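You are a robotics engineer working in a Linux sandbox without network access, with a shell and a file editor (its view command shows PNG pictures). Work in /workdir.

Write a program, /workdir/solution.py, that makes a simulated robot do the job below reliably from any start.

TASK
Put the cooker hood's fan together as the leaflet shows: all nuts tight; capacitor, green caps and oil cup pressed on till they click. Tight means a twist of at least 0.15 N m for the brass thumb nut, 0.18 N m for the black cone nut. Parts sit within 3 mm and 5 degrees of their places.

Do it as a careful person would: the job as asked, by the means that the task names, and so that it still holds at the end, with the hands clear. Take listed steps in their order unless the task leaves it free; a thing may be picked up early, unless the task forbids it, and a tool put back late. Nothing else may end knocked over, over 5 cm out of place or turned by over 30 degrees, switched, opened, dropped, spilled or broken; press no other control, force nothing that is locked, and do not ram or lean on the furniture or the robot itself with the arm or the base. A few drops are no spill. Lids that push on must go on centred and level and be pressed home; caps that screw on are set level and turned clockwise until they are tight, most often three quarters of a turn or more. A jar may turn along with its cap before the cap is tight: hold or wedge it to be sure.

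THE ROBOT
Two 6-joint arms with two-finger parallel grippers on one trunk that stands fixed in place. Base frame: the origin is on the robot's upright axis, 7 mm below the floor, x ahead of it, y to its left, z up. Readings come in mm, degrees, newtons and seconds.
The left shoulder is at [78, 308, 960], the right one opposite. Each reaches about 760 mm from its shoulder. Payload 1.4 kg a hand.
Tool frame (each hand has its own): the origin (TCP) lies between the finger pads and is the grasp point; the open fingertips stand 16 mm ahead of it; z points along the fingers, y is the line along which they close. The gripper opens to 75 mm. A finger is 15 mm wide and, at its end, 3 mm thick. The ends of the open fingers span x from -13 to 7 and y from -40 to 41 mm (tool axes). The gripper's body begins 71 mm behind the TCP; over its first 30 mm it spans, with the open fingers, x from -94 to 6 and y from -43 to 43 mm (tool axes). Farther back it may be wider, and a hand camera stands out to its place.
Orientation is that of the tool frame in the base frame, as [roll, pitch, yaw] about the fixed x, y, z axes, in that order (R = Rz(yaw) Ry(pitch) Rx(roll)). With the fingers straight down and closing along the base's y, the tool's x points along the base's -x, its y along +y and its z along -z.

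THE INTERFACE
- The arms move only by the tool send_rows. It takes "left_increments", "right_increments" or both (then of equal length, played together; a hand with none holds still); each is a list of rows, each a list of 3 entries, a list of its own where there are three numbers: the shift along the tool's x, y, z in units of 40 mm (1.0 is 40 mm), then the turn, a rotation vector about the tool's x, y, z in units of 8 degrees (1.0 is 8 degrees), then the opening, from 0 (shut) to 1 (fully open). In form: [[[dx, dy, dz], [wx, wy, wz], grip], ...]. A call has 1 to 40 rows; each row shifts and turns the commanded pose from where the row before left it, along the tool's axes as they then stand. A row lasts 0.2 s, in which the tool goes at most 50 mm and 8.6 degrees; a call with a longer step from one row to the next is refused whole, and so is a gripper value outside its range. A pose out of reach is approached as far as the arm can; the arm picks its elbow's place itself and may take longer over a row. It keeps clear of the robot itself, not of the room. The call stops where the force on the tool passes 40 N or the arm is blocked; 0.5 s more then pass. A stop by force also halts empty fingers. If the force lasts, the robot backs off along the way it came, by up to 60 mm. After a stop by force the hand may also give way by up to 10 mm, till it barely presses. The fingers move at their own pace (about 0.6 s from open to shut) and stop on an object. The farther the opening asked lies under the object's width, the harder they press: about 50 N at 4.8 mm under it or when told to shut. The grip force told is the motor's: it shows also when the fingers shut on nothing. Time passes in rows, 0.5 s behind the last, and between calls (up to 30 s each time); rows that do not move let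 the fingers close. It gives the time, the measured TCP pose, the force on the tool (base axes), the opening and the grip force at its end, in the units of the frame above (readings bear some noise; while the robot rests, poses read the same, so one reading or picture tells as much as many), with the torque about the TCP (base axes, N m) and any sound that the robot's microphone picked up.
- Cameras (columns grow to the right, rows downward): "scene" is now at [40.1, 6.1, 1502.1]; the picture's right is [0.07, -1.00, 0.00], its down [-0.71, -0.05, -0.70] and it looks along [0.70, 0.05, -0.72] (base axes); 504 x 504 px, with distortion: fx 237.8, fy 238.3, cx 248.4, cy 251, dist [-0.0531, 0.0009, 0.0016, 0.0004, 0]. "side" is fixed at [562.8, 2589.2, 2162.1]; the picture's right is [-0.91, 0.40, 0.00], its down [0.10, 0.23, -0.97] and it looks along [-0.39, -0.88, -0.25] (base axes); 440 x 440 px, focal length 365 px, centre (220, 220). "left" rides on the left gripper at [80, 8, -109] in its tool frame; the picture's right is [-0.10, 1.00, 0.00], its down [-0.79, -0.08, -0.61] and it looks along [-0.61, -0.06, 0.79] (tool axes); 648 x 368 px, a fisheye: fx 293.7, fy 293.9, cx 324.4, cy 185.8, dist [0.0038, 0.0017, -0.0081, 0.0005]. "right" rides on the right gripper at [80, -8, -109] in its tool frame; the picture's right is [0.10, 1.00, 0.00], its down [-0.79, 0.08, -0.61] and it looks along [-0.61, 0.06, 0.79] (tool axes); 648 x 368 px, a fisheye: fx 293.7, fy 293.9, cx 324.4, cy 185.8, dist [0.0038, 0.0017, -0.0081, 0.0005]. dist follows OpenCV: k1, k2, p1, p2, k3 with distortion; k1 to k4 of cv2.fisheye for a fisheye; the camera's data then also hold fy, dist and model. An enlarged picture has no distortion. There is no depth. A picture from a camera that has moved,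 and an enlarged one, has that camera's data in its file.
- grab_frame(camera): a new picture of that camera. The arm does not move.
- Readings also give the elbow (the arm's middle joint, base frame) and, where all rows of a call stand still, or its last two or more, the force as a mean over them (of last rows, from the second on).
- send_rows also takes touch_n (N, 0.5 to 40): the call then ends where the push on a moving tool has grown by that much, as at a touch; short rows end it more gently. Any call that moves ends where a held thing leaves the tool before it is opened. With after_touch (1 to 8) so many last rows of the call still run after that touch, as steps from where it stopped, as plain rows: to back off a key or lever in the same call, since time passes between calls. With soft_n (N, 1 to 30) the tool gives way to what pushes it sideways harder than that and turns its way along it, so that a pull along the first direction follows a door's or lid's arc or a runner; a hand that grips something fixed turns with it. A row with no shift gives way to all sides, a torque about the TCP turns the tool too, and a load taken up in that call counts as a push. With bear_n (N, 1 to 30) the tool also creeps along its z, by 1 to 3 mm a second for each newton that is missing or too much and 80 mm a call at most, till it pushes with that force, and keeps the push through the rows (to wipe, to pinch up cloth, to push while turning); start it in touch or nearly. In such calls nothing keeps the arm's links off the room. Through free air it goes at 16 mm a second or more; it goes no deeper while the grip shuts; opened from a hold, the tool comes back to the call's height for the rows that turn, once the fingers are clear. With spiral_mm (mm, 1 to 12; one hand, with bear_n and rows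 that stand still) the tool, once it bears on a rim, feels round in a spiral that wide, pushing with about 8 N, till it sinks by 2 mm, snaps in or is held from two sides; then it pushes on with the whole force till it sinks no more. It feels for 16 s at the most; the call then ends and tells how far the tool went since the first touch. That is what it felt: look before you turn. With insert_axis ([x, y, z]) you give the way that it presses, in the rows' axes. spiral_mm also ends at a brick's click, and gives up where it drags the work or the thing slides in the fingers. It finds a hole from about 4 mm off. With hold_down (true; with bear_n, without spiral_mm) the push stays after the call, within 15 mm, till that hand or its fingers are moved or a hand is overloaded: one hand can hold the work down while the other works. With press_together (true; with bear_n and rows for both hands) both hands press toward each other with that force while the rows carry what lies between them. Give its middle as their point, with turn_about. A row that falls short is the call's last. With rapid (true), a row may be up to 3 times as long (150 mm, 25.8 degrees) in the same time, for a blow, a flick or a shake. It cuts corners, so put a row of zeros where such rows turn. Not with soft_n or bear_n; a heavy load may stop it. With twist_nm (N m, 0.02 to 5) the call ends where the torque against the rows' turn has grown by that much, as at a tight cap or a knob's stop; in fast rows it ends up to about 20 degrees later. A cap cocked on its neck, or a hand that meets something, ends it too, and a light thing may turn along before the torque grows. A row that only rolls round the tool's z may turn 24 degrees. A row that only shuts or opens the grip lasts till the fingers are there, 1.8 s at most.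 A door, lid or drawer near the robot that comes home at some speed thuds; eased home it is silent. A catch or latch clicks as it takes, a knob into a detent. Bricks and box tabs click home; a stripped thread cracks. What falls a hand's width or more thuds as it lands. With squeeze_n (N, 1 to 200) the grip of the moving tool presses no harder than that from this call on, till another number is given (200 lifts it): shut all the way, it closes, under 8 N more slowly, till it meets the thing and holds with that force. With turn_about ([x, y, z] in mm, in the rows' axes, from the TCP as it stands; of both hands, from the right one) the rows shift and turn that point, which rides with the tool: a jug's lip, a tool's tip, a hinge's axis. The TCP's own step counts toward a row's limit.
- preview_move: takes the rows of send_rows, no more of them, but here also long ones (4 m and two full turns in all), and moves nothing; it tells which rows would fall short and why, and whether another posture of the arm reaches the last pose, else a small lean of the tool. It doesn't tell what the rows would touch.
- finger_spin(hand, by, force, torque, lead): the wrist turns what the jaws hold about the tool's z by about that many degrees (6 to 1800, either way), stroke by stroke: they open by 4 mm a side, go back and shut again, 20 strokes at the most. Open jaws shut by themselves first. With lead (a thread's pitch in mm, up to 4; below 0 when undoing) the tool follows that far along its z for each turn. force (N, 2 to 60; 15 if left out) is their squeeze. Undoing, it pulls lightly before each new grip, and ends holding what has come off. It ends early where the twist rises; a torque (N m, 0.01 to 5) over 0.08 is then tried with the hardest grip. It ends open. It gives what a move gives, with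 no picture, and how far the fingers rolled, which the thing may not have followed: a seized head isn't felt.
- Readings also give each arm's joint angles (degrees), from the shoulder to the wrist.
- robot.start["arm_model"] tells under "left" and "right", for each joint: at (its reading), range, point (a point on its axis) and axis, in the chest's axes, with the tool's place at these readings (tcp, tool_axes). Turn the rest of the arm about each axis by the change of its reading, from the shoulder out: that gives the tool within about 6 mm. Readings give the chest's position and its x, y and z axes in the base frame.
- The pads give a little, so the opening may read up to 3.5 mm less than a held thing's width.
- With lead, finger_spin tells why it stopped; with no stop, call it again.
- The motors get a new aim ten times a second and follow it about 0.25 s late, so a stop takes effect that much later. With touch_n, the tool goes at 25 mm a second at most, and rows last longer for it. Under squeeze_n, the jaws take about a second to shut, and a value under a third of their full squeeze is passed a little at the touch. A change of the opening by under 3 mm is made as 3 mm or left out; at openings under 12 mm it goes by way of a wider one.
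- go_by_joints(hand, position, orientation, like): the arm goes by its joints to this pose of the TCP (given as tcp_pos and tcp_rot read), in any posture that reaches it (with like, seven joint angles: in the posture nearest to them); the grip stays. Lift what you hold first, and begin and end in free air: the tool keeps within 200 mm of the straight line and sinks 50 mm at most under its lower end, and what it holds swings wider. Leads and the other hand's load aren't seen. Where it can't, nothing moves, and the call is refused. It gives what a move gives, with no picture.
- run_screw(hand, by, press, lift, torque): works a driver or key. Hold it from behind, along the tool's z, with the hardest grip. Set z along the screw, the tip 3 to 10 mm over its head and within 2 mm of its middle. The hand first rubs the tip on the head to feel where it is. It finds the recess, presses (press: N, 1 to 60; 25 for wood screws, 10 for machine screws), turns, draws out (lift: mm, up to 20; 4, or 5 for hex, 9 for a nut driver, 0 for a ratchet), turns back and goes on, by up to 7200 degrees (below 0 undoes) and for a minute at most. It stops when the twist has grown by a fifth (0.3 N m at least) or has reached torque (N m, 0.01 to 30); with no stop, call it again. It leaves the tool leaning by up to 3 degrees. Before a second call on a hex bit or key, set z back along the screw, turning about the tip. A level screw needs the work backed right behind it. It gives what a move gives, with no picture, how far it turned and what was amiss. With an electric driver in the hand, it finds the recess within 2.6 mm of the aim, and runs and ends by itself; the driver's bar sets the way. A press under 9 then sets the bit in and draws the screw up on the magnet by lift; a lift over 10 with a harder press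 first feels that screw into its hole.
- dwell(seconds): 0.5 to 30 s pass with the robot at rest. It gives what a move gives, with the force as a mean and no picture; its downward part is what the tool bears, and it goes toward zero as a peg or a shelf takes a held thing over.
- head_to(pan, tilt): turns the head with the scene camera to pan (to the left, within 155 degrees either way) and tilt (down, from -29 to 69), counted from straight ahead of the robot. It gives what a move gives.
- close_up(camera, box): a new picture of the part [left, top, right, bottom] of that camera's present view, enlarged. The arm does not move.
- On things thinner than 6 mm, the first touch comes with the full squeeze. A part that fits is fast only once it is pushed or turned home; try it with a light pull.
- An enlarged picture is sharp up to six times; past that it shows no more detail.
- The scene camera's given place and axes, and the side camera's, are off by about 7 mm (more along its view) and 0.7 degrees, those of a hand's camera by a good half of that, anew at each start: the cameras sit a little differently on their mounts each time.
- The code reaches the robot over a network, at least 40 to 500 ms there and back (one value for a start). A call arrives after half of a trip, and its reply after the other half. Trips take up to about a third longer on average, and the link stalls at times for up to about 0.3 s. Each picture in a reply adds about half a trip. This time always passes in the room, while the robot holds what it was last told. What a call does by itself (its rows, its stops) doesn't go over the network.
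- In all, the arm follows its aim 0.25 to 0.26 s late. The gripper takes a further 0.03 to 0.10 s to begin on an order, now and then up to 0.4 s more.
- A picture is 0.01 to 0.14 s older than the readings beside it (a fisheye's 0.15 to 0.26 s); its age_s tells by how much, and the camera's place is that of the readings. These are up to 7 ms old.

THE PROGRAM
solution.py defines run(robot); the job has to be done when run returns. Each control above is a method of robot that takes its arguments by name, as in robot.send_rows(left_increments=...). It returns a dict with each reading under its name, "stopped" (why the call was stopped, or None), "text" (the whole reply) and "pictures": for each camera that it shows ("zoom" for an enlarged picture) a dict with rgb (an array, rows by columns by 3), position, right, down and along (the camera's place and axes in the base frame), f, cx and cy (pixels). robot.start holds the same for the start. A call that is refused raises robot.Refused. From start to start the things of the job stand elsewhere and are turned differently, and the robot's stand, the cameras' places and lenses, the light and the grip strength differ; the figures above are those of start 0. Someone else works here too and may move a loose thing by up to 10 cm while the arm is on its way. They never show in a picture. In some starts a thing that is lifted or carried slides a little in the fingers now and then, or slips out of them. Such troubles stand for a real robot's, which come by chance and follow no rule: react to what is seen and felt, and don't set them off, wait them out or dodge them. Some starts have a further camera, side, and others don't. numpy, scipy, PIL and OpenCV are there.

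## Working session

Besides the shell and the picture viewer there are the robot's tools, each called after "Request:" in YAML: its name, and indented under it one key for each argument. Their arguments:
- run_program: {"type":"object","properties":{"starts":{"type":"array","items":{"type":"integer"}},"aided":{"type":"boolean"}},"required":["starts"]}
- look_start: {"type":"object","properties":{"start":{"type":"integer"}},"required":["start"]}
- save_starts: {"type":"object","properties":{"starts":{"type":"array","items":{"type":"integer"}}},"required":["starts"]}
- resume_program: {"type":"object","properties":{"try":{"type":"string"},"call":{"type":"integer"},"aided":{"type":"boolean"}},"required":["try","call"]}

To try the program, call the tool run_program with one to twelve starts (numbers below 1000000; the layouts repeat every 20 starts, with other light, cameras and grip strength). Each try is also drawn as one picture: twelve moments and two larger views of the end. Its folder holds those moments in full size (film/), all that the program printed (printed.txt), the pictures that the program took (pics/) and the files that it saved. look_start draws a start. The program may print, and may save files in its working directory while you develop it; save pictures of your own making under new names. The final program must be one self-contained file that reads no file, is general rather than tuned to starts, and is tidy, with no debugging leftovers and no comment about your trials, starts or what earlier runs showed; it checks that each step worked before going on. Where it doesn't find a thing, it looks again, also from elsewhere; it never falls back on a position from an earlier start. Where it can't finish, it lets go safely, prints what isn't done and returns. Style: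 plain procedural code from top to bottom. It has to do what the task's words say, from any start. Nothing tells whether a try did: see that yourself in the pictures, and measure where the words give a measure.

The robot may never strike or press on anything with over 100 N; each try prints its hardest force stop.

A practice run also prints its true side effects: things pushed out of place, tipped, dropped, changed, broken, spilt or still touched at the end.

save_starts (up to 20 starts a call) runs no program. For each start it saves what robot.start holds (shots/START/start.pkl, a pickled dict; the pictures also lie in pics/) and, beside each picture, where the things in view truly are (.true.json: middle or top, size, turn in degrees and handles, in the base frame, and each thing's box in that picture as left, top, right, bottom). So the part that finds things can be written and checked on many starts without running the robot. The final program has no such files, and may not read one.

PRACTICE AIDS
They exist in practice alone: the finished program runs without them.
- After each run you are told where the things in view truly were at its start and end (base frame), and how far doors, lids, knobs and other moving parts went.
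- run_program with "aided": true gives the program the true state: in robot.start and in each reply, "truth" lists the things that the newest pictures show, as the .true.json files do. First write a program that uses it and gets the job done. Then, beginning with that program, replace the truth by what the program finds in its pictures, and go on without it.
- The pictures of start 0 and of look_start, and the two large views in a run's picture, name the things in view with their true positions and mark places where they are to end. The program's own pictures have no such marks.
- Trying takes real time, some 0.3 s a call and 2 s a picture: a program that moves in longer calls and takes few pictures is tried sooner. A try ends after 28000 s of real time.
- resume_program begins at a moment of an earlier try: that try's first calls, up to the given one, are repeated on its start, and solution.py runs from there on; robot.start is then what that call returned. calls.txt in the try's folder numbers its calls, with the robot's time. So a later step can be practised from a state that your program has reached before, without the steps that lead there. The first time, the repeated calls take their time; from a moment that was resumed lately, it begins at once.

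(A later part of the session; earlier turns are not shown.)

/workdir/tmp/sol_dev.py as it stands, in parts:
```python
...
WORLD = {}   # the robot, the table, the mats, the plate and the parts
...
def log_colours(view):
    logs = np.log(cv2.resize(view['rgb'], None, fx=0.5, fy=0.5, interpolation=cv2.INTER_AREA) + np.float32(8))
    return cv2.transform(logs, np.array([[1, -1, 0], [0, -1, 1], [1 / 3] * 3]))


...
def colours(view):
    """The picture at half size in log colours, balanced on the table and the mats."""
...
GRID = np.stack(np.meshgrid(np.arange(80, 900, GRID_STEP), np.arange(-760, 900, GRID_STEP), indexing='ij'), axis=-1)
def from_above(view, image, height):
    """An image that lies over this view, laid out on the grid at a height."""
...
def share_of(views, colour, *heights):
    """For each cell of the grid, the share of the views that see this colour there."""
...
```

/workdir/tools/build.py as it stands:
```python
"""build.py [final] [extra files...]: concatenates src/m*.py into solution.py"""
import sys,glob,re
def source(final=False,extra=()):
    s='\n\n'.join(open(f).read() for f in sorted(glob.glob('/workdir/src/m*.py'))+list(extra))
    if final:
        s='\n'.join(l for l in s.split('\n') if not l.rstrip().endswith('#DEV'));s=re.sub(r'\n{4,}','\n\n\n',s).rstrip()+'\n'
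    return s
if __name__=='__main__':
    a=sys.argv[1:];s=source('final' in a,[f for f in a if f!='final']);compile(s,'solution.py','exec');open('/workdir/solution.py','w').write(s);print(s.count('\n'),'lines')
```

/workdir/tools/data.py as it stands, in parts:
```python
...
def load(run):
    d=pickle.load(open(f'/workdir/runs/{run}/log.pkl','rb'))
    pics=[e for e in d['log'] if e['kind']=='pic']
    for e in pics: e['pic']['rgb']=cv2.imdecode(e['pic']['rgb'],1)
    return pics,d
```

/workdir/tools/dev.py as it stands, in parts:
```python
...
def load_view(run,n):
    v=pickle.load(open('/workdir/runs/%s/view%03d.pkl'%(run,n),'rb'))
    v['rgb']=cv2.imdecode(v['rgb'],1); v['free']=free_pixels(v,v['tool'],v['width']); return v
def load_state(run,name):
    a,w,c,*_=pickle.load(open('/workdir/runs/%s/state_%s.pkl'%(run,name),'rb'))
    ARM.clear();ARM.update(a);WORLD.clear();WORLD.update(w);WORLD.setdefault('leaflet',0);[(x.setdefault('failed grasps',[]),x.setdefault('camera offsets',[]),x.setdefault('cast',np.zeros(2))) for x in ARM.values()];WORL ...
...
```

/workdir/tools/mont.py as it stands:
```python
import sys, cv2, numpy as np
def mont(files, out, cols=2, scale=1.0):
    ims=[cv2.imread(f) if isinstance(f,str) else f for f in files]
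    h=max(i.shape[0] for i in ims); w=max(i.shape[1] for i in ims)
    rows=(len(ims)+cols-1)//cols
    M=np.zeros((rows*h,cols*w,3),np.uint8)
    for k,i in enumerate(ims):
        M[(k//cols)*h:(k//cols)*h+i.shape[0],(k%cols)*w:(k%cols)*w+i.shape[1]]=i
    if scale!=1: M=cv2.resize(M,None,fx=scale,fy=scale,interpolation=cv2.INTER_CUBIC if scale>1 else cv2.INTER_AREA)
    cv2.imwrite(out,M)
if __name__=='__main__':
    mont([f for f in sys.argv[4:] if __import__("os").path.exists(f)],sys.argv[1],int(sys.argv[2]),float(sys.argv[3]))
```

View /workdir/tmp/m.png

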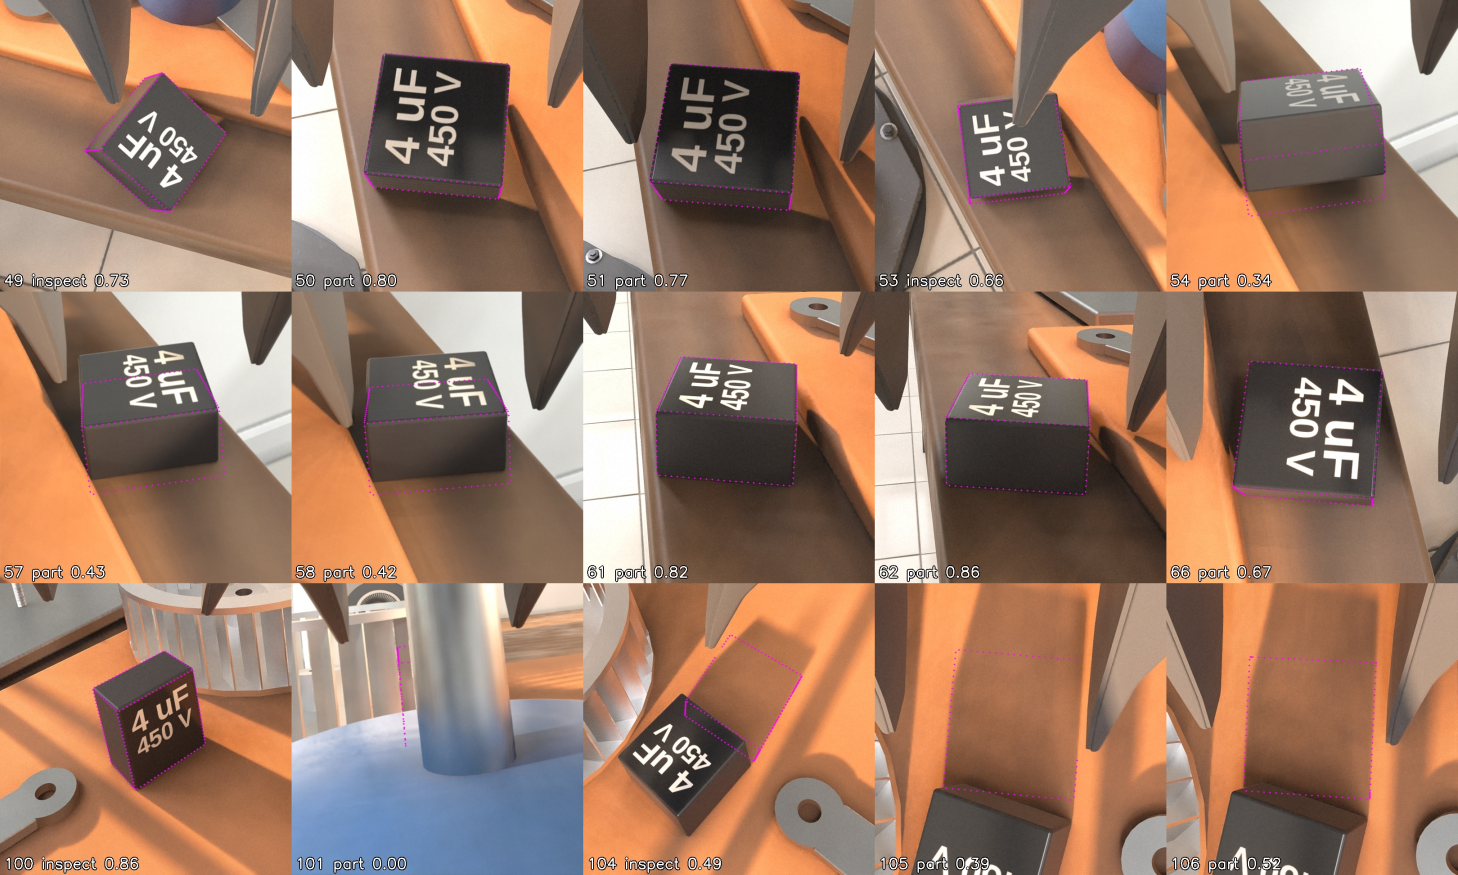

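```bash
cd /workdir && sed -n '1,36p;78,86p' runs/058_start245/log.txt | cut -c1-260; cat src/m6_calibrate.py
```

```text
   5    4 mount left [ 0.23 -0.1   0.12]
   5    4 cast [-0.01  0.  ]
  10    8 mount right [ 0.17 -0.05  0.29]
  10    8 cast [ 0.02 -0.  ]
  15   11 spot plate left 3 0.68
  20   14 sight left 4 0.67 [ 21.35  -6.81 104.34  71.93  86.54  -0.42] [-3.76 -3.16  1.87 -0.64  0.34  0.21]
  24   16 sight left 5 0.77 [  -5.57  -14.31  128.91   31.01   58.69 -107.81] [-7.36  2.21 -3.4   0.38  0.78 -0.01]
  30   18 mount left [ 0.12 -0.06 -0.03]
  30   18 sight left 6 0.8 [ 54.9   -7.48 135.99  13.1  108.34  79.55] [ 4.25 -1.97  3.82 -0.04 -0.08 -0.34]
  33   20 sight left 7 0.7 [33.22 12.33 66.94 74.24 86.37 78.55] [-0.75  1.68  0.19  0.16  0.09  0.09]
  37   22 sight left 8 0.72 [ -0.8  -19.12 136.07  50.45  40.67  -5.36] [ 0.23  0.01  0.06 -0.01 -0.04 -0.07]
  42   24 sight left 9 0.77 [  30.61    6.84   95.46   76.93   96.51 -102.4 ] [ 0.29  0.47  0.54  0.25 -0.14 -0.02]
  46   26 sight left 10 0.7 [ 42.67  -8.73 124.18  33.28 127.42 -37.79] [-0.28 -0.45 -1.55  0.48 -0.08 -0.08]
  50   28 sight left 11 0.69 [ 45.1    9.94  99.27  67.66 125.95  40.24] [-1.05  0.08  1.19 -0.05  0.29 -0.26]
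  54   30 sight left 12 0.77 [ -1.95  24.27  94.05  75.78  46.71 -34.05] [-1.57 -0.48  0.46 -0.19  0.29  0.09]
  58   32 sight left 13 0.71 [ -4.95 -11.78 112.25  57.99  80.51 -35.28] [ 0.4   0.17 -0.95 -0.06 -0.18 -0.02]
  65   35 sight right 14 0.73 [ 43.71  -2.28 103.44  60.77  93.31  -3.81] [-8.81  8.38 -1.52  0.23  0.12  0.62]
  68   37 sight right 15 0.75 [  8.04  -2.83 105.7   60.43  56.29 -64.55] [ 0.39  0.29  1.39  0.73  0.05 -0.35]
  72   39 sight right 16 0.78 [ 41.93  -7.35 140.67  -5.2   74.85  56.93] [2.93 3.83 5.78 0.08 0.29 0.35]
  76   41 mount right [ 0.38 -0.11  0.29]
  76   41 sight right 17 0.79 [37.   36.77 54.41 62.75 58.78 59.39] [ 1.35 -2.14 -0.4  -0.17 -0.54 -0.38]
  81   43 sight right 18 0.78 [ 37.22   0.46 130.39  -2.04  87.25 -54.08] [-0.71 -1.13 -1.15  0.01  0.21  0.12]
  84   45 sight right 19 0.77 [ 39.54  33.53  61.03  72.4   83.73 -77.12] [-2.09 -0.94 -0.32 -0.23  0.2   0.03]
  89   47 sight right 20 0.8 [ 63.79   6.87 109.97  47.2  135.79  33.45] [-0.    0.72  1.24 -0.05 -0.05 -0.05]
  93   49 sight right 21 0.73 [ 22.51   5.33 108.74  48.76  43.61  17.02] [ 1.01 -0.42  0.3   0.11  0.21 -0.06]
  98   51 sight right 22 0.72 [ 61.74  27.01  84.26  59.11 117.91 -27.73] [-0.01 -0.44 -0.21 -0.19  0.05  0.02]
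 103   53 sight right 23 0.72 [47.37 22.87 80.24 67.13 95.01 73.03] [ 0.86 -1.14 -0.26  0.    0.05 -0.16]
 107   55 sight right 24 0.78 [ 18.3  -20.61 130.77  27.81  80.32 -11.16] [ 0.39 -0.55 -0.02  0.04 -0.07 -0.01]
 107   55 calibrated [4.17 2.84 1.83 2.47 1.6  1.42 1.88 5.93 4.35 3.28 2.67 2.07 5.52 5.42 2.97 1.75 1.91 1.94 2.43 1.87 2.68 1.38] [0.68 0.42 0.51 0.68 0.42 0.52] 
 [ 0.12 -0.01  0.21 -1.86  0.01  2.64  0.    0.25 -0.01  0.65 -0.22  0.    1.71  0.64 -1.42  0.19  0.34  0.17 -0.47 -0.36  0.64  0.24 -0.63 -0.05] 
 [-0.07 -0.59  0.74 -1.69  0.56  0.33  0.    0.46  0.03  0.48 -0.1   0.   -6.08  1.63 -2.68  0.3   0.05  0.21  0.47  0.36 -0.64 -0.37 -0.76 -0.03] [433.01  77.36 737.45]
 131   72 mount right [0.2  0.05 0.22]
 162   95 mount left [ 0.14 -0.06 -0.03]
 170  101 table 10.56 [-153.97  166.03  145.02  472.02 -153.97  204.03 -812.82 -495.82] [160.  163.5  10. ] [179.  158.5  10. ] -208.78 [ -0.01 224.3 ] [-259.47  114.53]
 170  101 candidate housing [454. 502. 843.] 0.26 0.71 0.59
 170  101 candidate motor [ 368. -168.  763.] 0.23 0.72 0.21
 170  101 STATE stock cpu 41.75
 170  101 PULL right [-2.35 65.32 33.14] 24.0 [-26.56 -21.23   0.  ] [-27.17 -18.13   0.     0.     0.     2.91]
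 208  104 assembly 47 0.69 [ 0.37 -0.09  0.63 -0.12  0.11  0.1 ]
 211  106 nudge [ 0.   -0.03  0.    0.23  0.56  0.  ] [-0.17  0.03 -0.    0.39  0.38 -0.04]
 212  107 nudge [ 0.   -0.05  0.   -0.16 -0.31  0.  ] [ 0.15  0.02 -0.01 -0.33 -0.05  0.01]
 220  113 find plate 48 0.73
 220  113 pulled [-20.34 -16.09   0.65  -0.11   0.17   3.3 ]
 220  113 STATE plate cpu 44.3
 220  113 ==== STEP 0 capacitor
# -------------------------------------------- finding the plate, calibrating

GRID_STEP = 2.0
GRID = np.stack(np.meshgrid(np.arange(80, 900, GRID_STEP), np.arange(-760, 900, GRID_STEP), indexing='ij'), axis=-1)


def from_above(view, image, height):
    """An image that lies over this view, laid out on the grid at a height."""
    scale = len(image) / len(view['rgb'])
    lens = np.diag([view['focal'] * scale, view['focal'] * scale, 1])
    lens[:2, 2] = (view['centre'] + 0.5) * scale - 0.5
    plane = np.array([[0, GRID_STEP, GRID[0, 0, 0]], [GRID_STEP, 0, GRID[0, 0, 1]], [0, 0, height], [0, 0, 1]])
    warp = lens @ invert(view['camera'])[:3] @ plane
    rows, columns = GRID.shape[:2]
    ahead = np.arange(rows)[:, None] * warp[2, 1] > -warp[2, 2] - np.arange(columns) * warp[2, 0]
    return ahead * cv2.warpPerspective(image.astype(np.float32), warp, (columns, rows),
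                                       flags=cv2.INTER_LINEAR | cv2.WARP_INVERSE_MAP)


def disc(radius):
    return cv2.getStructuringElement(cv2.MORPH_ELLIPSE, (2 * radius + 1, 2 * radius + 1))


def spot_plate(view):
    """Tries the plate's shape on each grey square of the picture."""
    eye = view['camera'][:3, 3]
    height = shoulder(view['hand'])[2] - 210
    grey = (from_above(view, likeness(view, 'grey'), height) > 0.25).astype(np.uint8)
    grey = cv2.morphologyEx(cv2.morphologyEx(grey, cv2.MORPH_CLOSE, disc(3)), cv2.MORPH_OPEN, disc(10))
    model, doubt, guesses = model_of('plate'), spread(15, 15, 15, 5, 5, 5), []
    for contour in cv2.findContours(grey, cv2.RETR_EXTERNAL, cv2.CHAIN_APPROX_SIMPLE)[0]:
        (column, row), sides, angle = cv2.minAreaRect(contour)
        if not 150 < GRID_STEP * min(sides) <= GRID_STEP * max(sides) < 330:
            continue
        middle = np.r_[GRID[0, 0] + GRID_STEP * np.array([row, column]), height]
        for yaw, skew, scale in itertools.product((0, 90, 180, 270), (-3, 0, 3), (0.9, 0.95, 1, 1.05, 1.1)):
            guess = pose(rot_z(yaw + skew - angle), eye + (middle - eye) * scale - PLATE_SLAB[2] * UP)
            guesses.append(align(view, model, guess, doubt))
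    guesses.sort(key=lambda guess: -guess[1])
    fits = [fit(view, model, guess, doubt, start=guess, widths=(10, 7, 5, 4, 3, 2, 1.4, 1)) for guess, _ in guesses[:6]]
    return max(fits, key=lambda found: found['score'], default={'score': 0.0})


def sight_plate(view, sway):
    """Fits the plate freely, from a camera whose roll is unsure by sway degrees."""
    model, expected, camera = model_of('plate'), WORLD['plate']['pose'], view['camera']
    doubt = spread(*[6 * sway] * 3, 4, 4, 4)
    guesses = [align(view, model, shifted(turned_about(expected, camera[:3, 3], rotation_of(camera[:3, 2] * roll)),
                                          camera[:3, 2] * depth), doubt)
               for roll in np.arange(1 - sway, sway, 2) for depth in np.arange(2 - sway, sway, 3) * 4]
    guesses.sort(key=lambda guess: -guess[1])
    fits = [fit(view, model, guess, spread(20, 20, 20, 5, 5, 5), start=guess, widths=(8, 5, 3.5, 2.5, 1.5, 1)[first:])
            for guess, _ in guesses[:3] for first in (0, 3)]
    return max(fits, key=lambda found: found['score'])


def adjust_calibration(sights):
    """Solves for both arms' errors and the plate's place from all sights of the plate."""
    hands = list(SIDE)
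    plate, middle = WORLD['plate']['pose'], pose(np.eye(3), SHAPES['plate']['centre'])
    values = np.r_[np.ravel([ARM[hand]['calibration'] for hand in hands]), plate[:3, 3], heading(plate[:3, 0])]
    guess = np.r_[np.ravel([CALIBRATION_GUESS] * 2), values[48:]]
    trust = np.diag(1 / np.square(np.r_[np.ravel([CALIBRATION_SIGMA] * 2), [500] * 4]))

    def miss(values, hand, q, seen):
        calibration = values[:48].reshape(2, 4, 6)[hands.index(hand)]
        camera = true_tool(hand, calibration, q) @ camera_mount(hand, calibration)
        error = difference(camera @ seen @ middle, pose(rot_z(values[51]), values[48:51]) @ middle)
        return error / (0.4, 0.4, 0.4, 0.09, 0.09, 0.09)

    for turn in range(4):
        firmness, pull = trust.copy(), trust @ (guess - values)
        for sight in sights:
            error = miss(values, *sight)
            used = np.r_[24 * hands.index(sight[0]) + np.arange(24), 48:52]
            slopes = np.zeros((6, 52))
            slopes[:, used] = np.array([miss(values + step, *sight) - error for step in 0.05 * np.eye(52)[used]]).T * 20
            weight = 1 / (1 + error @ error / 30) if turn > 1 else 1
            firmness += weight * slopes.T @ slopes
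            pull -= weight * slopes.T @ error
        values = values + np.linalg.solve(firmness, pull)
    DEV['cal'] = np.array([length(miss(values, *sight)) for sight in sights]), np.sqrt(np.linalg.inv(firmness).diagonal())[[12, 13, 14, 36, 37, 38]]  #DEV
    for hand, calibration in zip(hands, values[:48].reshape(2, 4, 6)):
        ARM[hand]['calibration'] = calibration
    WORLD['plate']['pose'] = pose(rot_z(values[51]), values[48:51])
    WORLD['table'] = values[50]


def swing_to(hand, q):
    """A move high over the table, for when nothing is known of what stands on it."""
    follow(hand, paced(hand, [ARM[hand]['q'], np.array(q, float)], 42))


def first_sight_of_plate():
    for slew, wrist, hand in itertools.product((30, 8, 52, -15), (68, 55, 82), SIDE):
        swing_to(OTHER[hand], HOME)
        swing_to(hand, [slew, -15, 100, wrist, 90, 0])
        view = take_view(hand, FISHEYE_CENTRE, 184)
        found = spot_plate(view)
        note('spot plate', hand, view['n'], found['score'])  #DEV
        if found['score'] > 0.55:
            show(view, 'first', (model_of('plate'), found['pose']))  #DEV
            WORLD['plate']['pose'] = found['pose']
            return hand, view['q'], invert(view['camera']) @ found['pose']
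    raise RuntimeError('the back plate was not found')


def is_lofty(hand, q):
    """Whether the hand stays over the tallest part, short of the leaflet and away from the other hand."""
    corners = apply(tool_at(hand, q), np.vstack([BODY_CORNERS, (0, 0, FINGER_TIP)]))
    return (corners[:, 2].min() > WORLD['table'] + 175 and corners[:, 0].max() < WORLD['plate']['pose'][0, 3] + 60
            and corners[:, 0].min() > 110 and -110 < (SIDE[hand] * corners[:, 1]).min()
            and np.abs(corners[:, 1]).max() < 540)


def calibrate():
    """Looks at the plate from many postures to learn where the hands and cameras really are."""
    sights = [first_sight_of_plate()]
    adjust_calibration(sights)
    for hand in (sights[0][0], OTHER[sights[0][0]]):
        swing_to(OTHER[hand], HOME)
        visited = []
        for _ in range(18):
            known = sum(sight[0] == hand for sight in sights)
            if known == 11:
                break
            options = viewpoints(hand, apply(WORLD['plate']['pose'], 35 * UP), 290, 520, 120, 28 if known > 1 else 5)
            options.sort(key=lambda q: -min([length((q - old) * (2, 1, 1, 1, 1.3, 0.8)) for old in visited],
                                            default=-abs(q[5]) - abs(q[4] - 90)))
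            goal = next((q for q in options if q[2] > 48 and is_lofty(hand, q)
                         and tool_at(hand, (q + ARM[hand]['q']) / 2)[2, 3] > WORLD['table'] + 190), None)
            if goal is None:
                continue
            visited.append(goal)
            swing_to(hand, goal)
            view = photograph(hand, apply(WORLD['plate']['pose'], 45 * UP), 165 if known > 1 else 210)
            found = sight_plate(view, 7 if known == 0 else 5 if known < 4 else 3)
            note('sight', hand, view['n'], found['score'], goal, difference(found['pose'], WORLD['plate']['pose']))  #DEV
            show(view, 'sight %.2f' % found['score'], (model_of('plate'), found['pose']))  #DEV
            if found['score'] > 0.5:
                sights.append((hand, view['q'], invert(view['camera']) @ found['pose']))
                adjust_calibration(sights)
        if known < 6:
            raise RuntimeError('the %s arm could not be calibrated' % hand)
    DEV['sights'] = sights  #DEV
    note('calibrated', *DEV['cal'], '\n', ARM['left']['calibration'].ravel(), '\n', ARM['right']['calibration'].ravel(), WORLD['plate']['pose'][:3, 3])  #DEV
```

```bash
cd /workdir && cat > tools/u77.py <<'E'
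import re,glob,sys,numpy as np
np.set_printoptions(precision=1,suppress=True,linewidth=200)
for pat in sys.argv[1:]:
  for f in sorted(glob.glob('/workdir/runs/%s*/log.txt'%pat)):
    L=open(f).read()
    m=re.search(r'calibrated \[(.*?)\] \[.*?\] \n \[(.*?)\] \n \[(.*?)\] \[(.*?)\]',L,re.S)
    if not m:continue
    r,l,rr,p=[np.array(x.split(),float) for x in m.groups()]
    z={'left':[],'right':[]};d={'left':[],'right':[]};h=None
    for line in L.split('\n'):
        k=re.search(r'(PICK|SET DOWN) (\w+)',line)
        if k:h=k[2]
        k=re.search(r'at grasp \[(.*?)\]',line)
        if k:z[h].append(float(k[1].split()[2]))
        k=re.search(r' down ([-\d.]+)',line)
        if k:d[h].append(float(k[1]))
    print(f.split('/')[3],'rms %.1f max %.1f'%(np.sqrt((r**2).mean()),r.max()),l[12:15],rr[12:15],'z %.1f'%p[2],'stuck',[sum(v<-3 for v in z[h]) for h in z],'down',[np.round(np.median(d[h]),1) if d[h] else None for h in d])
E
python3 tools/u77.py 052 055 058 | sed 's/np.float64//g'
```

```text
055_start219 rms 12.2 max 50.7 [-0.3  3.1 -1. ] [-0.   1.2 13.4] z 743.8 stuck [0, 0] down [None, (1.6)]
055_start220 rms 8.0 max 31.8 [ 1.9  3.  -1.4] [-2.7  3.3  0.2] z 734.9 stuck [0, 0] down [(2.1), (-0.5)]
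055_start221 rms 3.6 max 13.6 [ 1.7 -6.1 -6. ] [1.  2.4 3.4] z 741.3 stuck [0, 0] down [None, (0.7)]
055_start222 rms 4.5 max 13.6 [-1.8 -1.2 13.6] [ 3.3 -1.3  7. ] z 746.3 stuck [0, 0] down [(0.3), (2.9)]
055_start225 rms 4.7 max 10.5 [ 3.   2.3 -5.2] [-4.   1.8  4.2] z 743.4 stuck [1, 0] down [(2.4), (0.6)]
055_start226 rms 3.6 max 12.6 [ 4.8  0.6 -0.9] [-1.6 -0.7  0. ] z 744.7 stuck [0, 0] down [None, (1.6)]
055_start229 rms 3.8 max 13.5 [ 3.9  2.  -2.1] [-3.5  0.9  4.2] z 739.0 stuck [0, 0] down [None, (0.6)]
055_start231 rms 5.6 max 22.7 [-0.9  1.4  4.1] [-4.8  1.  12. ] z 734.5 stuck [0, 0] down [(0.4), (1.5)]
055_start232 rms 3.7 max 13.3 [ 0.4  1.6 -3.7] [-0.4 -3.1 -6. ] z 733.1 stuck [0, 0] down [(0.6), (1.6)]
055_start235 rms 4.0 max 13.4 [ 1.2  1.7 -0.8] [-5.5 -5.2 -6.2] z 743.4 stuck [0, 0] down [(1.0), (1.3)]
055_start236 rms 3.2 max 10.2 [ 5.2 -2.2 -2.3] [-1.  -2.3  9.8] z 747.3 stuck [0, 0] down [(0.6), (1.0)]
055_start239 rms 4.0 max 11.7 [ 1.1 -1.   5.4] [-5.7  2.7 10.6] z 750.3 stuck [0, 0] down [(1.4), (1.2)]
058_start233 rms 4.2 max 14.3 [-1.2  3.4 -4.4] [ 2.4 -0.3  4. ] z 736.4 stuck [0, 0] down [(1.3), (1.0)]
058_start245 rms 3.1 max 5.9 [ 1.7  0.6 -1.4] [-6.1  1.6 -2.7] z 737.5 stuck [1, 7] down [None, (10.4)]
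058_start252 rms 4.0 max 12.7 [-0.5  2.  -1. ] [-1.4 -0.7  0.6] z 731.6 stuck [1, 1] down [(0.7), None]
058_start253 rms 3.8 max 12.4 [0.5 1.3 6.4] [1.  4.  2.2] z 738.4 stuck [0, 0] down [(0.7), (0.4)]
058_start254 rms 6.1 max 26.5 [-1.4 -3.2 -3.5] [-1.5  0.8  3.9] z 749.5 stuck [0, 0] down [(2.9), (2.4)]
058_start255 rms 14.2 max 65.6 [1.9 2.  5. ] [ 2.2  0.4 -3.8] z 741.8 stuck [0, 0] down [(2.1), (0.5)]
058_start256 rms 3.8 max 10.7 [ 0.6 -1.2  2.1] [ 0.3 -1.5 -3.6] z 739.5 stuck [1, 0] down [None, (0.9)]
058_start257 rms 10.2 max 45.9 [-0.8  1.9 -2.9] [-1.1  1.2  8.9] z 731.3 stuck [0, 0] down [(2.6), (0.9)]
058_start258 rms 2.3 max 5.1 [1.7 3.2 3.1] [-1.1  0.2  6.8] z 742.8 stuck [0, 0] down [None, (0.9)]
058_start259 rms 4.2 max 11.3 [-1.7  0.2 10.6] [-1.9 -2.9  3.4] z 744.1 stuck [1, 0] down [None, (1.5)]
058_start260 rms 8.8 max 39.1 [ 2.6  4.6 -5.5] [-1.4 -6.7  3.4] z 733.0 stuck [1, 0] down [(1.1), (0.8)]
058_start261 rms 3.2 max 10.6 [ 3.6  0.8 -1.2] [-1.8 -0.5  0.2] z 731.8 stuck [0, 0] down [None, (0.5)]
```

```bash
cd /workdir && cat > tools/u78.py <<'E'
from dev import *
rows=[]
for run in sys.argv[1:]:
    load_state(run,'stock')
    n=pickle.load(open('/workdir/runs/%s/state_stock.pkl'%run,'rb'))[3]
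    first=23 if n in(44,66) else (n-21 if n<60 else n-43)
    mats=WORLD['mats'];WORLD['mats']=[]
    views=[load_view(run,i) for i in range(first,first+22)]
    t=WORLD['table'];ims=[]
    tot=0;w=1e-6;tot2=0
    for v in views:
        eye=v['camera'][:3,3];near=1/(np.square(GRID[:,:1,0]-eye[0])+np.square(GRID[:1,:,1]-eye[1])+200**2)**3*1e15
        fr=from_above(v,v['free'],t)*near
        tot=tot+np.dstack([from_above(v,v['rgb'][...,c],t)*fr for c in (2,1,0)]);w=w+fr
        print(v['n'],(log_colours(v)-colours(v))[0,0].round(2),end='; ')
    ims.append((tot/w[...,None]).astype(np.uint8))
    ims.append((np.dstack([share_of(views,c,t+5) for c in ('wood','yellow','orange')])*255).clip(0,255).astype(np.uint8))
    rows.append(np.hstack([i[::-1,::-1] for i in ims]))
cv2.imwrite('/workdir/tmp/m.png',np.vstack(rows))
E
cd tools && python3 u78.py 058_start245 055_start225
```

```text
25 [ 0.01  0.02 -0.04]; 26 [ 0.01  0.01 -0.09]; 27 [ 0.02  0.   -0.05]; 28 [ 0.01 -0.   -0.2 ]; 29 [ 0.01  0.01 -0.02]; 30 [ 0.02  0.01 -0.15]; 31 [ 0.02  0.02 -0.07]; 32 [ 0.01  0.   -0.03]; 33 [ 0.03  0.   -0.38]; 34 [ 0.03 -0.   -0.05]; 35 [-0.01 -0.   -0.08]; 36 [-0.03  0.01  0.01]; 37 [-0.02  0.02  0.01]; 38 [-0.01  0.02 -0.13]; 39 [-0.02  0.03 -0.27]; 40 [-0.02  0.02 -0.13]; 41 [-0.02  0.02 -0.15]; 42 [-0.01  0.02 -0.18]; 43 [-0.01  0.02 -0.33]; 44 [-0.02  0.03 -0.22]; 45 [-0.03  0.02 -0.13]; 46 [-0.05  0.04 -0.21]; 25 [ 0.01 -0.01 -0.13]; 26 [ 0.01 -0.01 -0.14]; 27 [ 0.01 -0.02 -0.17]; 28 [ 0.01 -0.02 -0.18]; 29 [ 0.01 -0.01 -0.14]; 30 [ 0.01 -0.01 -0.13]; 31 [ 0.   -0.   -0.11]; 32 [ 0.01 -0.01 -0.02]; 33 [ 0.01 -0.02 -0.2 ]; 34 [ 0.01 -0.02 -0.16]; 35 [ 0.01 -0.02 -0.17]; 36 [-0.  -0.  -0.1]; 37 [-0.01  0.    0.03]; 38 [ 0.   -0.   -0.16]; 39 [ 0.   0.  -0.3]; 40 [-0.   -0.   -0.09];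 41 [-0.   -0.   -0.14]; 42 [-0.01  0.   -0.14]; 43 [-0.   -0.   -0.29]; 44 [-0.01 -0.   -0.1 ]; 45 [-0.01 -0.   -0.13]; 46 [-0.01  0.   -0.22]; 
```

View /workdir/tmp/m.png

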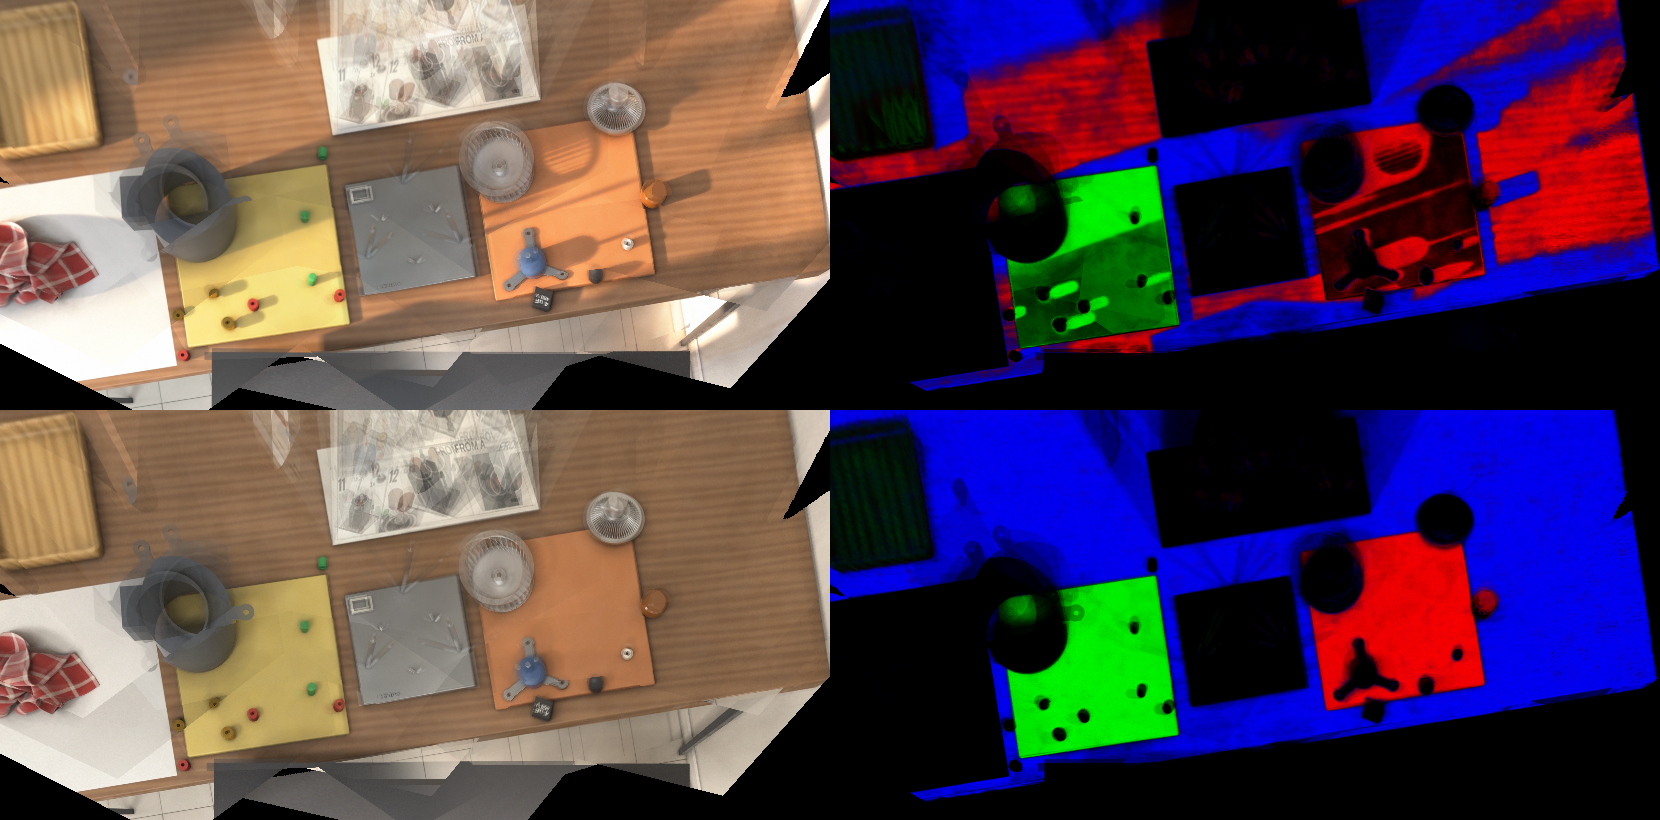

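```bash
cd /workdir && for f in runs/05[258]*/log.txt; do n=$(echo $f | sed 's/.*start//; s/\/.*//'); echo "$((n%20)) $n $(grep -m1 ' table ' $f | sed 's/.* table //' | cut -c1-140)"; done | sort -n | python3 -c "
import sys,re
for l in sys.stdin:
    v=[float(x) for x in re.findall(r'-?\d+\.?\d*',l)]
    if len(v)<12:continue
    s=v[3:11]
    print('%2d %3d yaw %5.1f'%tuple(v[:3]),[round(x) for x in s],'sizes',[round(s[i+1]-s[i]) for i in (0,2,4,6)],'gap',round(s[2]-s[7]))
"; ls shots | wc -l
```

```text
 0 220 yaw   6.7 [-170, 148, 156, 476, -170, 149, -477, -156] sizes [318, 320, 319, 321] gap 313
 0 260 yaw   6.8 [-170, 149, 157, 476, -170, 150, -478, -156] sizes [319, 319, 320, 322] gap 313
 1 221 yaw   3.2 [-204, 123, 144, 467, -198, 121, -478, -156] sizes [327, 323, 319, 322] gap 300
 1 261 yaw   3.8 [-200, 119, 146, 467, -202, 117, -477, -155] sizes [319, 321, 319, 322] gap 300
 2 222 yaw   2.5 [-179, 147, 146, 466, -180, 143, -480, -158] sizes [326, 320, 323, 322] gap 304
 5 225 yaw   9.3 [-160, 159, 147, 470, -161, 159, -469, -149] sizes [319, 323, 320, 320] gap 296
 5 245 yaw  10.6 [-154, 166, 145, 472, -154, 204, -813, -496] sizes [320, 327, 358, 317] gap 641
 6 226 yaw  15.1 [-198, 122, 140, 464, -199, 123, -457, -136] sizes [320, 324, 322, 321] gap 276
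 9 229 yaw   6.7 [-175, 150, 143, 466, -174, 147, -482, -156] sizes [325, 323, 321, 326] gap 299
11 231 yaw  -4.3 [-150, 175, 142, 460, -150, 172, -475, -151] sizes [325, 318, 322, 324] gap 292
12 232 yaw  12.4 [-165, 154, 141, 463, -166, 153, -478, -157] sizes [319, 322, 319, 321] gap 298
12 252 yaw  12.6 [-166, 153, 141, 462, -167, 153, -480, -158] sizes [319, 321, 320, 322] gap 299
13 233 yaw  -6.3 [-195, 125, 150, 468, -195, 125, -471, -150] sizes [320, 318, 320, 321] gap 300
13 253 yaw  -6.3 [-193, 126, 150, 470, -194, 126, -471, -149] sizes [319, 320, 320, 322] gap 299
14 254 yaw   5.3 [-120, 198, 146, 469, -123, 199, -477, -155] sizes [318, 323, 322, 322] gap 301
15 235 yaw   8.9 [-195, 123, 150, 472, -195, 125, -470, -150] sizes [318, 323, 320, 320] gap 299
15 255 yaw   8.9 [-195, 132, 148, 469, -195, 124, -470, -150] sizes [327, 321, 319, 320] gap 298
16 236 yaw  -4.2 [-211, 115, 144, 467, -204, 114, -488, -160] sizes [326, 323, 318, 328] gap 303
16 256 yaw  -4.0 [-209, 116, 143, 466, -203, 117, -489, -159] sizes [325, 323, 320, 330] gap 302
17 257 yaw  -4.2 [-207, 111, 147, 467, -206, 114, -476, -152] sizes [318, 320, 320, 324] gap 299
18 258 yaw   6.9 [-187, 132, 143, 463, -184, 136, -477, -156] sizes [319, 320, 320, 321] gap 300
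19 219 yaw   6.3 [-216, 104, 144, 466, -215, 106, -490, -168] sizes [320, 322, 321, 322] gap 312
19 239 yaw   6.3 [-215, 104, 144, 466, -214, 108, -491, -169] sizes [319, 322, 322, 322] gap 313
19 259 yaw   6.2 [-215, 105, 143, 465, -214, 107, -490, -168] sizes [320, 322, 321, 322] gap 311
26
```

```bash
cd /workdir && for f in runs/04[3-9]*/log.txt runs/05[0-4]*/log.txt; do n=$(echo $f | sed 's/.*start//; s/\/.*//'); echo "$((n%20)) $n $(grep -m1 ' table ' $f | sed 's/.* table //' | cut -c1-140)"; done 2>/dev/null | sort -n | python3 -c "
import sys,re
n=0
for l in sys.stdin:
    v=[float(x) for x in re.findall(r'-?\d+\.?\d*',l)]
    if len(v)<12:continue
    s=v[3:11];n+=1
    z=[round(s[i+1]-s[i]) for i in (0,2,4,6)]
    print('%d:%d'%tuple(v[:2]),z if max(abs(a-320) for a in z)>10 else '',round(s[2]-s[7]),end=' | ')
print(n)
"; ls runs | sed 's/_.*//' | uniq -c | tail -14 | tr '\n' ' '; ls shots | tr '\n' ' '; ls shots/5 shots/5/pics
```

```text
0:160  313 | 1:181  301 | 2:142  305 | 2:182  306 | 3:163  310 | 4:164  307 | 5:145  296 | 5:165  297 | 5:185  297 | 6:146  276 | 6:166  275 | 7:147  299 | 7:167  300 | 8:148  319 | 8:188  317 | 8:208  318 | 9:189  302 | 10:190  298 | 10:210 [320, 321, 360, 404] 216 | 11:151  292 | 11:171  293 | 11:191  292 | 12:152  300 | 12:192  298 | 13:153  299 | 13:173  300 | 13:193  299 | 14:174  300 | 14:194  300 | 15:155  299 | 15:175  299 | 16:156  303 | 16:176  303 | 16:196  304 | 17:157  299 | 17:197  300 | 18:158  300 | 19:179  312 | 19:219 [330, 321, 607, 551] 387 | 39
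      1 044      12 045       1 046       1 047      12 048      12 049       1 050      12 052       3 053       1 054      12 055      12 056       1 057      12 058 0 1 10 11 12 13 14 15 16 17 18 188 189 19 190 193 194 197 2 3 4 5 6 7 8 9 shots/5:
pics
start.pkl

shots/5/pics:
000_left.json
000_left.png
000_left.true.json
000_right.json
000_right.png
000_right.true.json
000_scene.json
000_scene.png
000_scene.true.json
000_side.json
000_side.png
000_side.true.json
```

Request:
save_starts:
  starts: [245,500,501,502,503,504,505,506,507,508,509,510,511,512,513,514,515,516,517,518]

```text
shots/245: start.pkl, pics/000_scene.true.json, pics/000_right.true.json, pics/000_left.true.json, pics/000_side.true.json
shots/500: start.pkl, pics/000_scene.true.json, pics/000_right.true.json, pics/000_left.true.json, pics/000_side.true.json
shots/501: start.pkl, pics/000_scene.true.json, pics/000_right.true.json, pics/000_left.true.json, pics/000_side.true.json
shots/502: start.pkl, pics/000_scene.true.json, pics/000_right.true.json, pics/000_left.true.json, pics/000_side.true.json
shots/503: start.pkl, pics/000_scene.true.json, pics/000_right.true.json, pics/000_left.true.json, pics/000_side.true.json
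shots/504: start.pkl, pics/000_scene.true.json, pics/000_right.true.json, pics/000_left.true.json, pics/000_side.true.json
shots/505: start.pkl, pics/000_scene.true.json, pics/000_right.true.json, pics/000_left.true.json, pics/000_side.true.json
shots/506: start.pkl, pics/000_scene.true.json, pics/000_right.true.json, pics/000_left.true.json, pics/000_side.true.json
shots/507: start.pkl, pics/000_scene.true.json, pics/000_right.true.json, pics/000_left.true.json, pics/000_side.true.json
shots/508: start.pkl, pics/000_scene.true.json, pics/000_right.true.json, pics/000_left.true.json, pics/000_side.true.json
shots/509: start.pkl, pics/000_scene.true.json, pics/000_right.true.json, pics/000_left.true.json, pics/000_side.true.json
shots/510: start.pkl, pics/000_scene.true.json, pics/000_right.true.json, pics/000_left.true.json, pics/000_side.true.json
shots/511: start.pkl, pics/000_scene.true.json, pics/000_right.true.json, pics/000_left.true.json, pics/000_side.true.json
shots/512: start.pkl, pics/000_scene.true.json, pics/000_right.true.json, pics/000_left.true.json, pics/000_side.true.json
shots/513: start.pkl, pics/000_scene.true.json, pics/000_right.true.json, pics/000_left.true.json, pics/000_side.true.json
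shots/514: start.pkl, pics/000_scene.true.json, pics/000_right.true.json, pics/000_left.true.json, pics/000_side.true.json
shots/515: start.pkl, pics/000_scene.true.json, pics/000_right.true.json, pics/000_left.true.json, pics/000_side.true.json
shots/516: start.pkl, pics/000_scene.true.json, pics/000_right.true.json, pics/000_left.true.json, pics/000_side.true.json
shots/517: start.pkl, pics/000_scene.true.json, pics/000_right.true.json, pics/000_left.true.json, pics/000_side.true.json
shots/518: start.pkl, pics/000_scene.true.json, pics/000_right.true.json, pics/000_left.true.json, pics/000_side.true.json
```

Request:
save_starts:
  starts: [519,520,521,522,523,524,525,526,527,528,529,530,531,532,533,534,535,536,537,538]

```text
shots/519: start.pkl, pics/000_scene.true.json, pics/000_right.true.json, pics/000_left.true.json, pics/000_side.true.json
shots/520: start.pkl, pics/000_scene.true.json, pics/000_right.true.json, pics/000_left.true.json, pics/000_side.true.json
shots/521: start.pkl, pics/000_scene.true.json, pics/000_right.true.json, pics/000_left.true.json, pics/000_side.true.json
shots/522: start.pkl, pics/000_scene.true.json, pics/000_right.true.json, pics/000_left.true.json, pics/000_side.true.json
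shots/523: start.pkl, pics/000_scene.true.json, pics/000_right.true.json, pics/000_left.true.json, pics/000_side.true.json
shots/524: start.pkl, pics/000_scene.true.json, pics/000_right.true.json, pics/000_left.true.json, pics/000_side.true.json
shots/525: start.pkl, pics/000_scene.true.json, pics/000_right.true.json, pics/000_left.true.json, pics/000_side.true.json
shots/526: start.pkl, pics/000_scene.true.json, pics/000_right.true.json, pics/000_left.true.json
shots/527: start.pkl, pics/000_scene.true.json, pics/000_right.true.json, pics/000_left.true.json, pics/000_side.true.json
shots/528: start.pkl, pics/000_scene.true.json, pics/000_right.true.json, pics/000_left.true.json, pics/000_side.true.json
shots/529: start.pkl, pics/000_scene.true.json, pics/000_right.true.json, pics/000_left.true.json, pics/000_side.true.json
shots/530: start.pkl, pics/000_scene.true.json, pics/000_right.true.json, pics/000_left.true.json, pics/000_side.true.json
shots/531: start.pkl, pics/000_scene.true.json, pics/000_right.true.json, pics/000_left.true.json, pics/000_side.true.json
shots/532: start.pkl, pics/000_scene.true.json, pics/000_right.true.json, pics/000_left.true.json, pics/000_side.true.json
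shots/533: start.pkl, pics/000_scene.true.json, pics/000_right.true.json, pics/000_left.true.json, pics/000_side.true.json
shots/534: start.pkl, pics/000_scene.true.json, pics/000_right.true.json, pics/000_left.true.json, pics/000_side.true.json
shots/535: start.pkl, pics/000_scene.true.json, pics/000_right.true.json, pics/000_left.true.json, pics/000_side.true.json
shots/536: start.pkl, pics/000_scene.true.json, pics/000_right.true.json, pics/000_left.true.json
shots/537: start.pkl, pics/000_scene.true.json, pics/000_right.true.json, pics/000_left.true.json, pics/000_side.true.json
shots/538: start.pkl, pics/000_scene.true.json, pics/000_right.true.json, pics/000_left.true.json, pics/000_side.true.json
```

Request:
save_starts:
  starts: [539,540,541,542,543,544,545,546,547,548,549,550,551,552,553,554,555,556,557,558]

```text
shots/539: start.pkl, pics/000_scene.true.json, pics/000_right.true.json, pics/000_left.true.json, pics/000_side.true.json
shots/540: start.pkl, pics/000_scene.true.json, pics/000_right.true.json, pics/000_left.true.json, pics/000_side.true.json
shots/541: start.pkl, pics/000_scene.true.json, pics/000_right.true.json, pics/000_left.true.json, pics/000_side.true.json
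shots/542: start.pkl, pics/000_scene.true.json, pics/000_right.true.json, pics/000_left.true.json, pics/000_side.true.json
shots/543: start.pkl, pics/000_scene.true.json, pics/000_right.true.json, pics/000_left.true.json, pics/000_side.true.json
shots/544: start.pkl, pics/000_scene.true.json, pics/000_right.true.json, pics/000_left.true.json, pics/000_side.true.json
shots/545: start.pkl, pics/000_scene.true.json, pics/000_right.true.json, pics/000_left.true.json, pics/000_side.true.json
shots/546: start.pkl, pics/000_scene.true.json, pics/000_right.true.json, pics/000_left.true.json, pics/000_side.true.json
shots/547: start.pkl, pics/000_scene.true.json, pics/000_right.true.json, pics/000_left.true.json, pics/000_side.true.json
shots/548: start.pkl, pics/000_scene.true.json, pics/000_right.true.json, pics/000_left.true.json, pics/000_side.true.json
shots/549: start.pkl, pics/000_scene.true.json, pics/000_right.true.json, pics/000_left.true.json, pics/000_side.true.json
shots/550: start.pkl, pics/000_scene.true.json, pics/000_right.true.json, pics/000_left.true.json, pics/000_side.true.json
shots/551: start.pkl, pics/000_scene.true.json, pics/000_right.true.json, pics/000_left.true.json, pics/000_side.true.json
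shots/552: start.pkl, pics/000_scene.true.json, pics/000_right.true.json, pics/000_left.true.json, pics/000_side.true.json
shots/553: start.pkl, pics/000_scene.true.json, pics/000_right.true.json, pics/000_left.true.json, pics/000_side.true.json
shots/554: start.pkl, pics/000_scene.true.json, pics/000_right.true.json, pics/000_left.true.json, pics/000_side.true.json
shots/555: start.pkl, pics/000_scene.true.json, pics/000_right.true.json, pics/000_left.true.json, pics/000_side.true.json
shots/556: start.pkl, pics/000_scene.true.json, pics/000_right.true.json, pics/000_left.true.json, pics/000_side.true.json
shots/557: start.pkl, pics/000_scene.true.json, pics/000_right.true.json, pics/000_left.true.json, pics/000_side.true.json
shots/558: start.pkl, pics/000_scene.true.json, pics/000_right.true.json, pics/000_left.true.json, pics/000_side.true.json
```

```bash
cd /workdir && cat > tools/u79.py <<'E'
import cv2,sys,numpy as np
ims=[]
for s in sys.argv[1:]:
    i=cv2.imread('/workdir/shots/%s/pics/000_scene.png'%s)[200:360,100:400].copy()
    i=cv2.resize(i,None,fx=.85,fy=.85,interpolation=cv2.INTER_AREA)
    cv2.putText(i,s,(3,16),0,.55,(0,0,255),2);ims.append(i)
while len(ims)%6:ims.append(ims[0]*0)
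cv2.imwrite('/workdir/tmp/m.png',np.vstack([np.hstack(ims[k:k+6]) for k in range(0,len(ims),6)]))
E
python3 tools/u79.py 245 $(seq 500 558)
```

```text
(no output)
```

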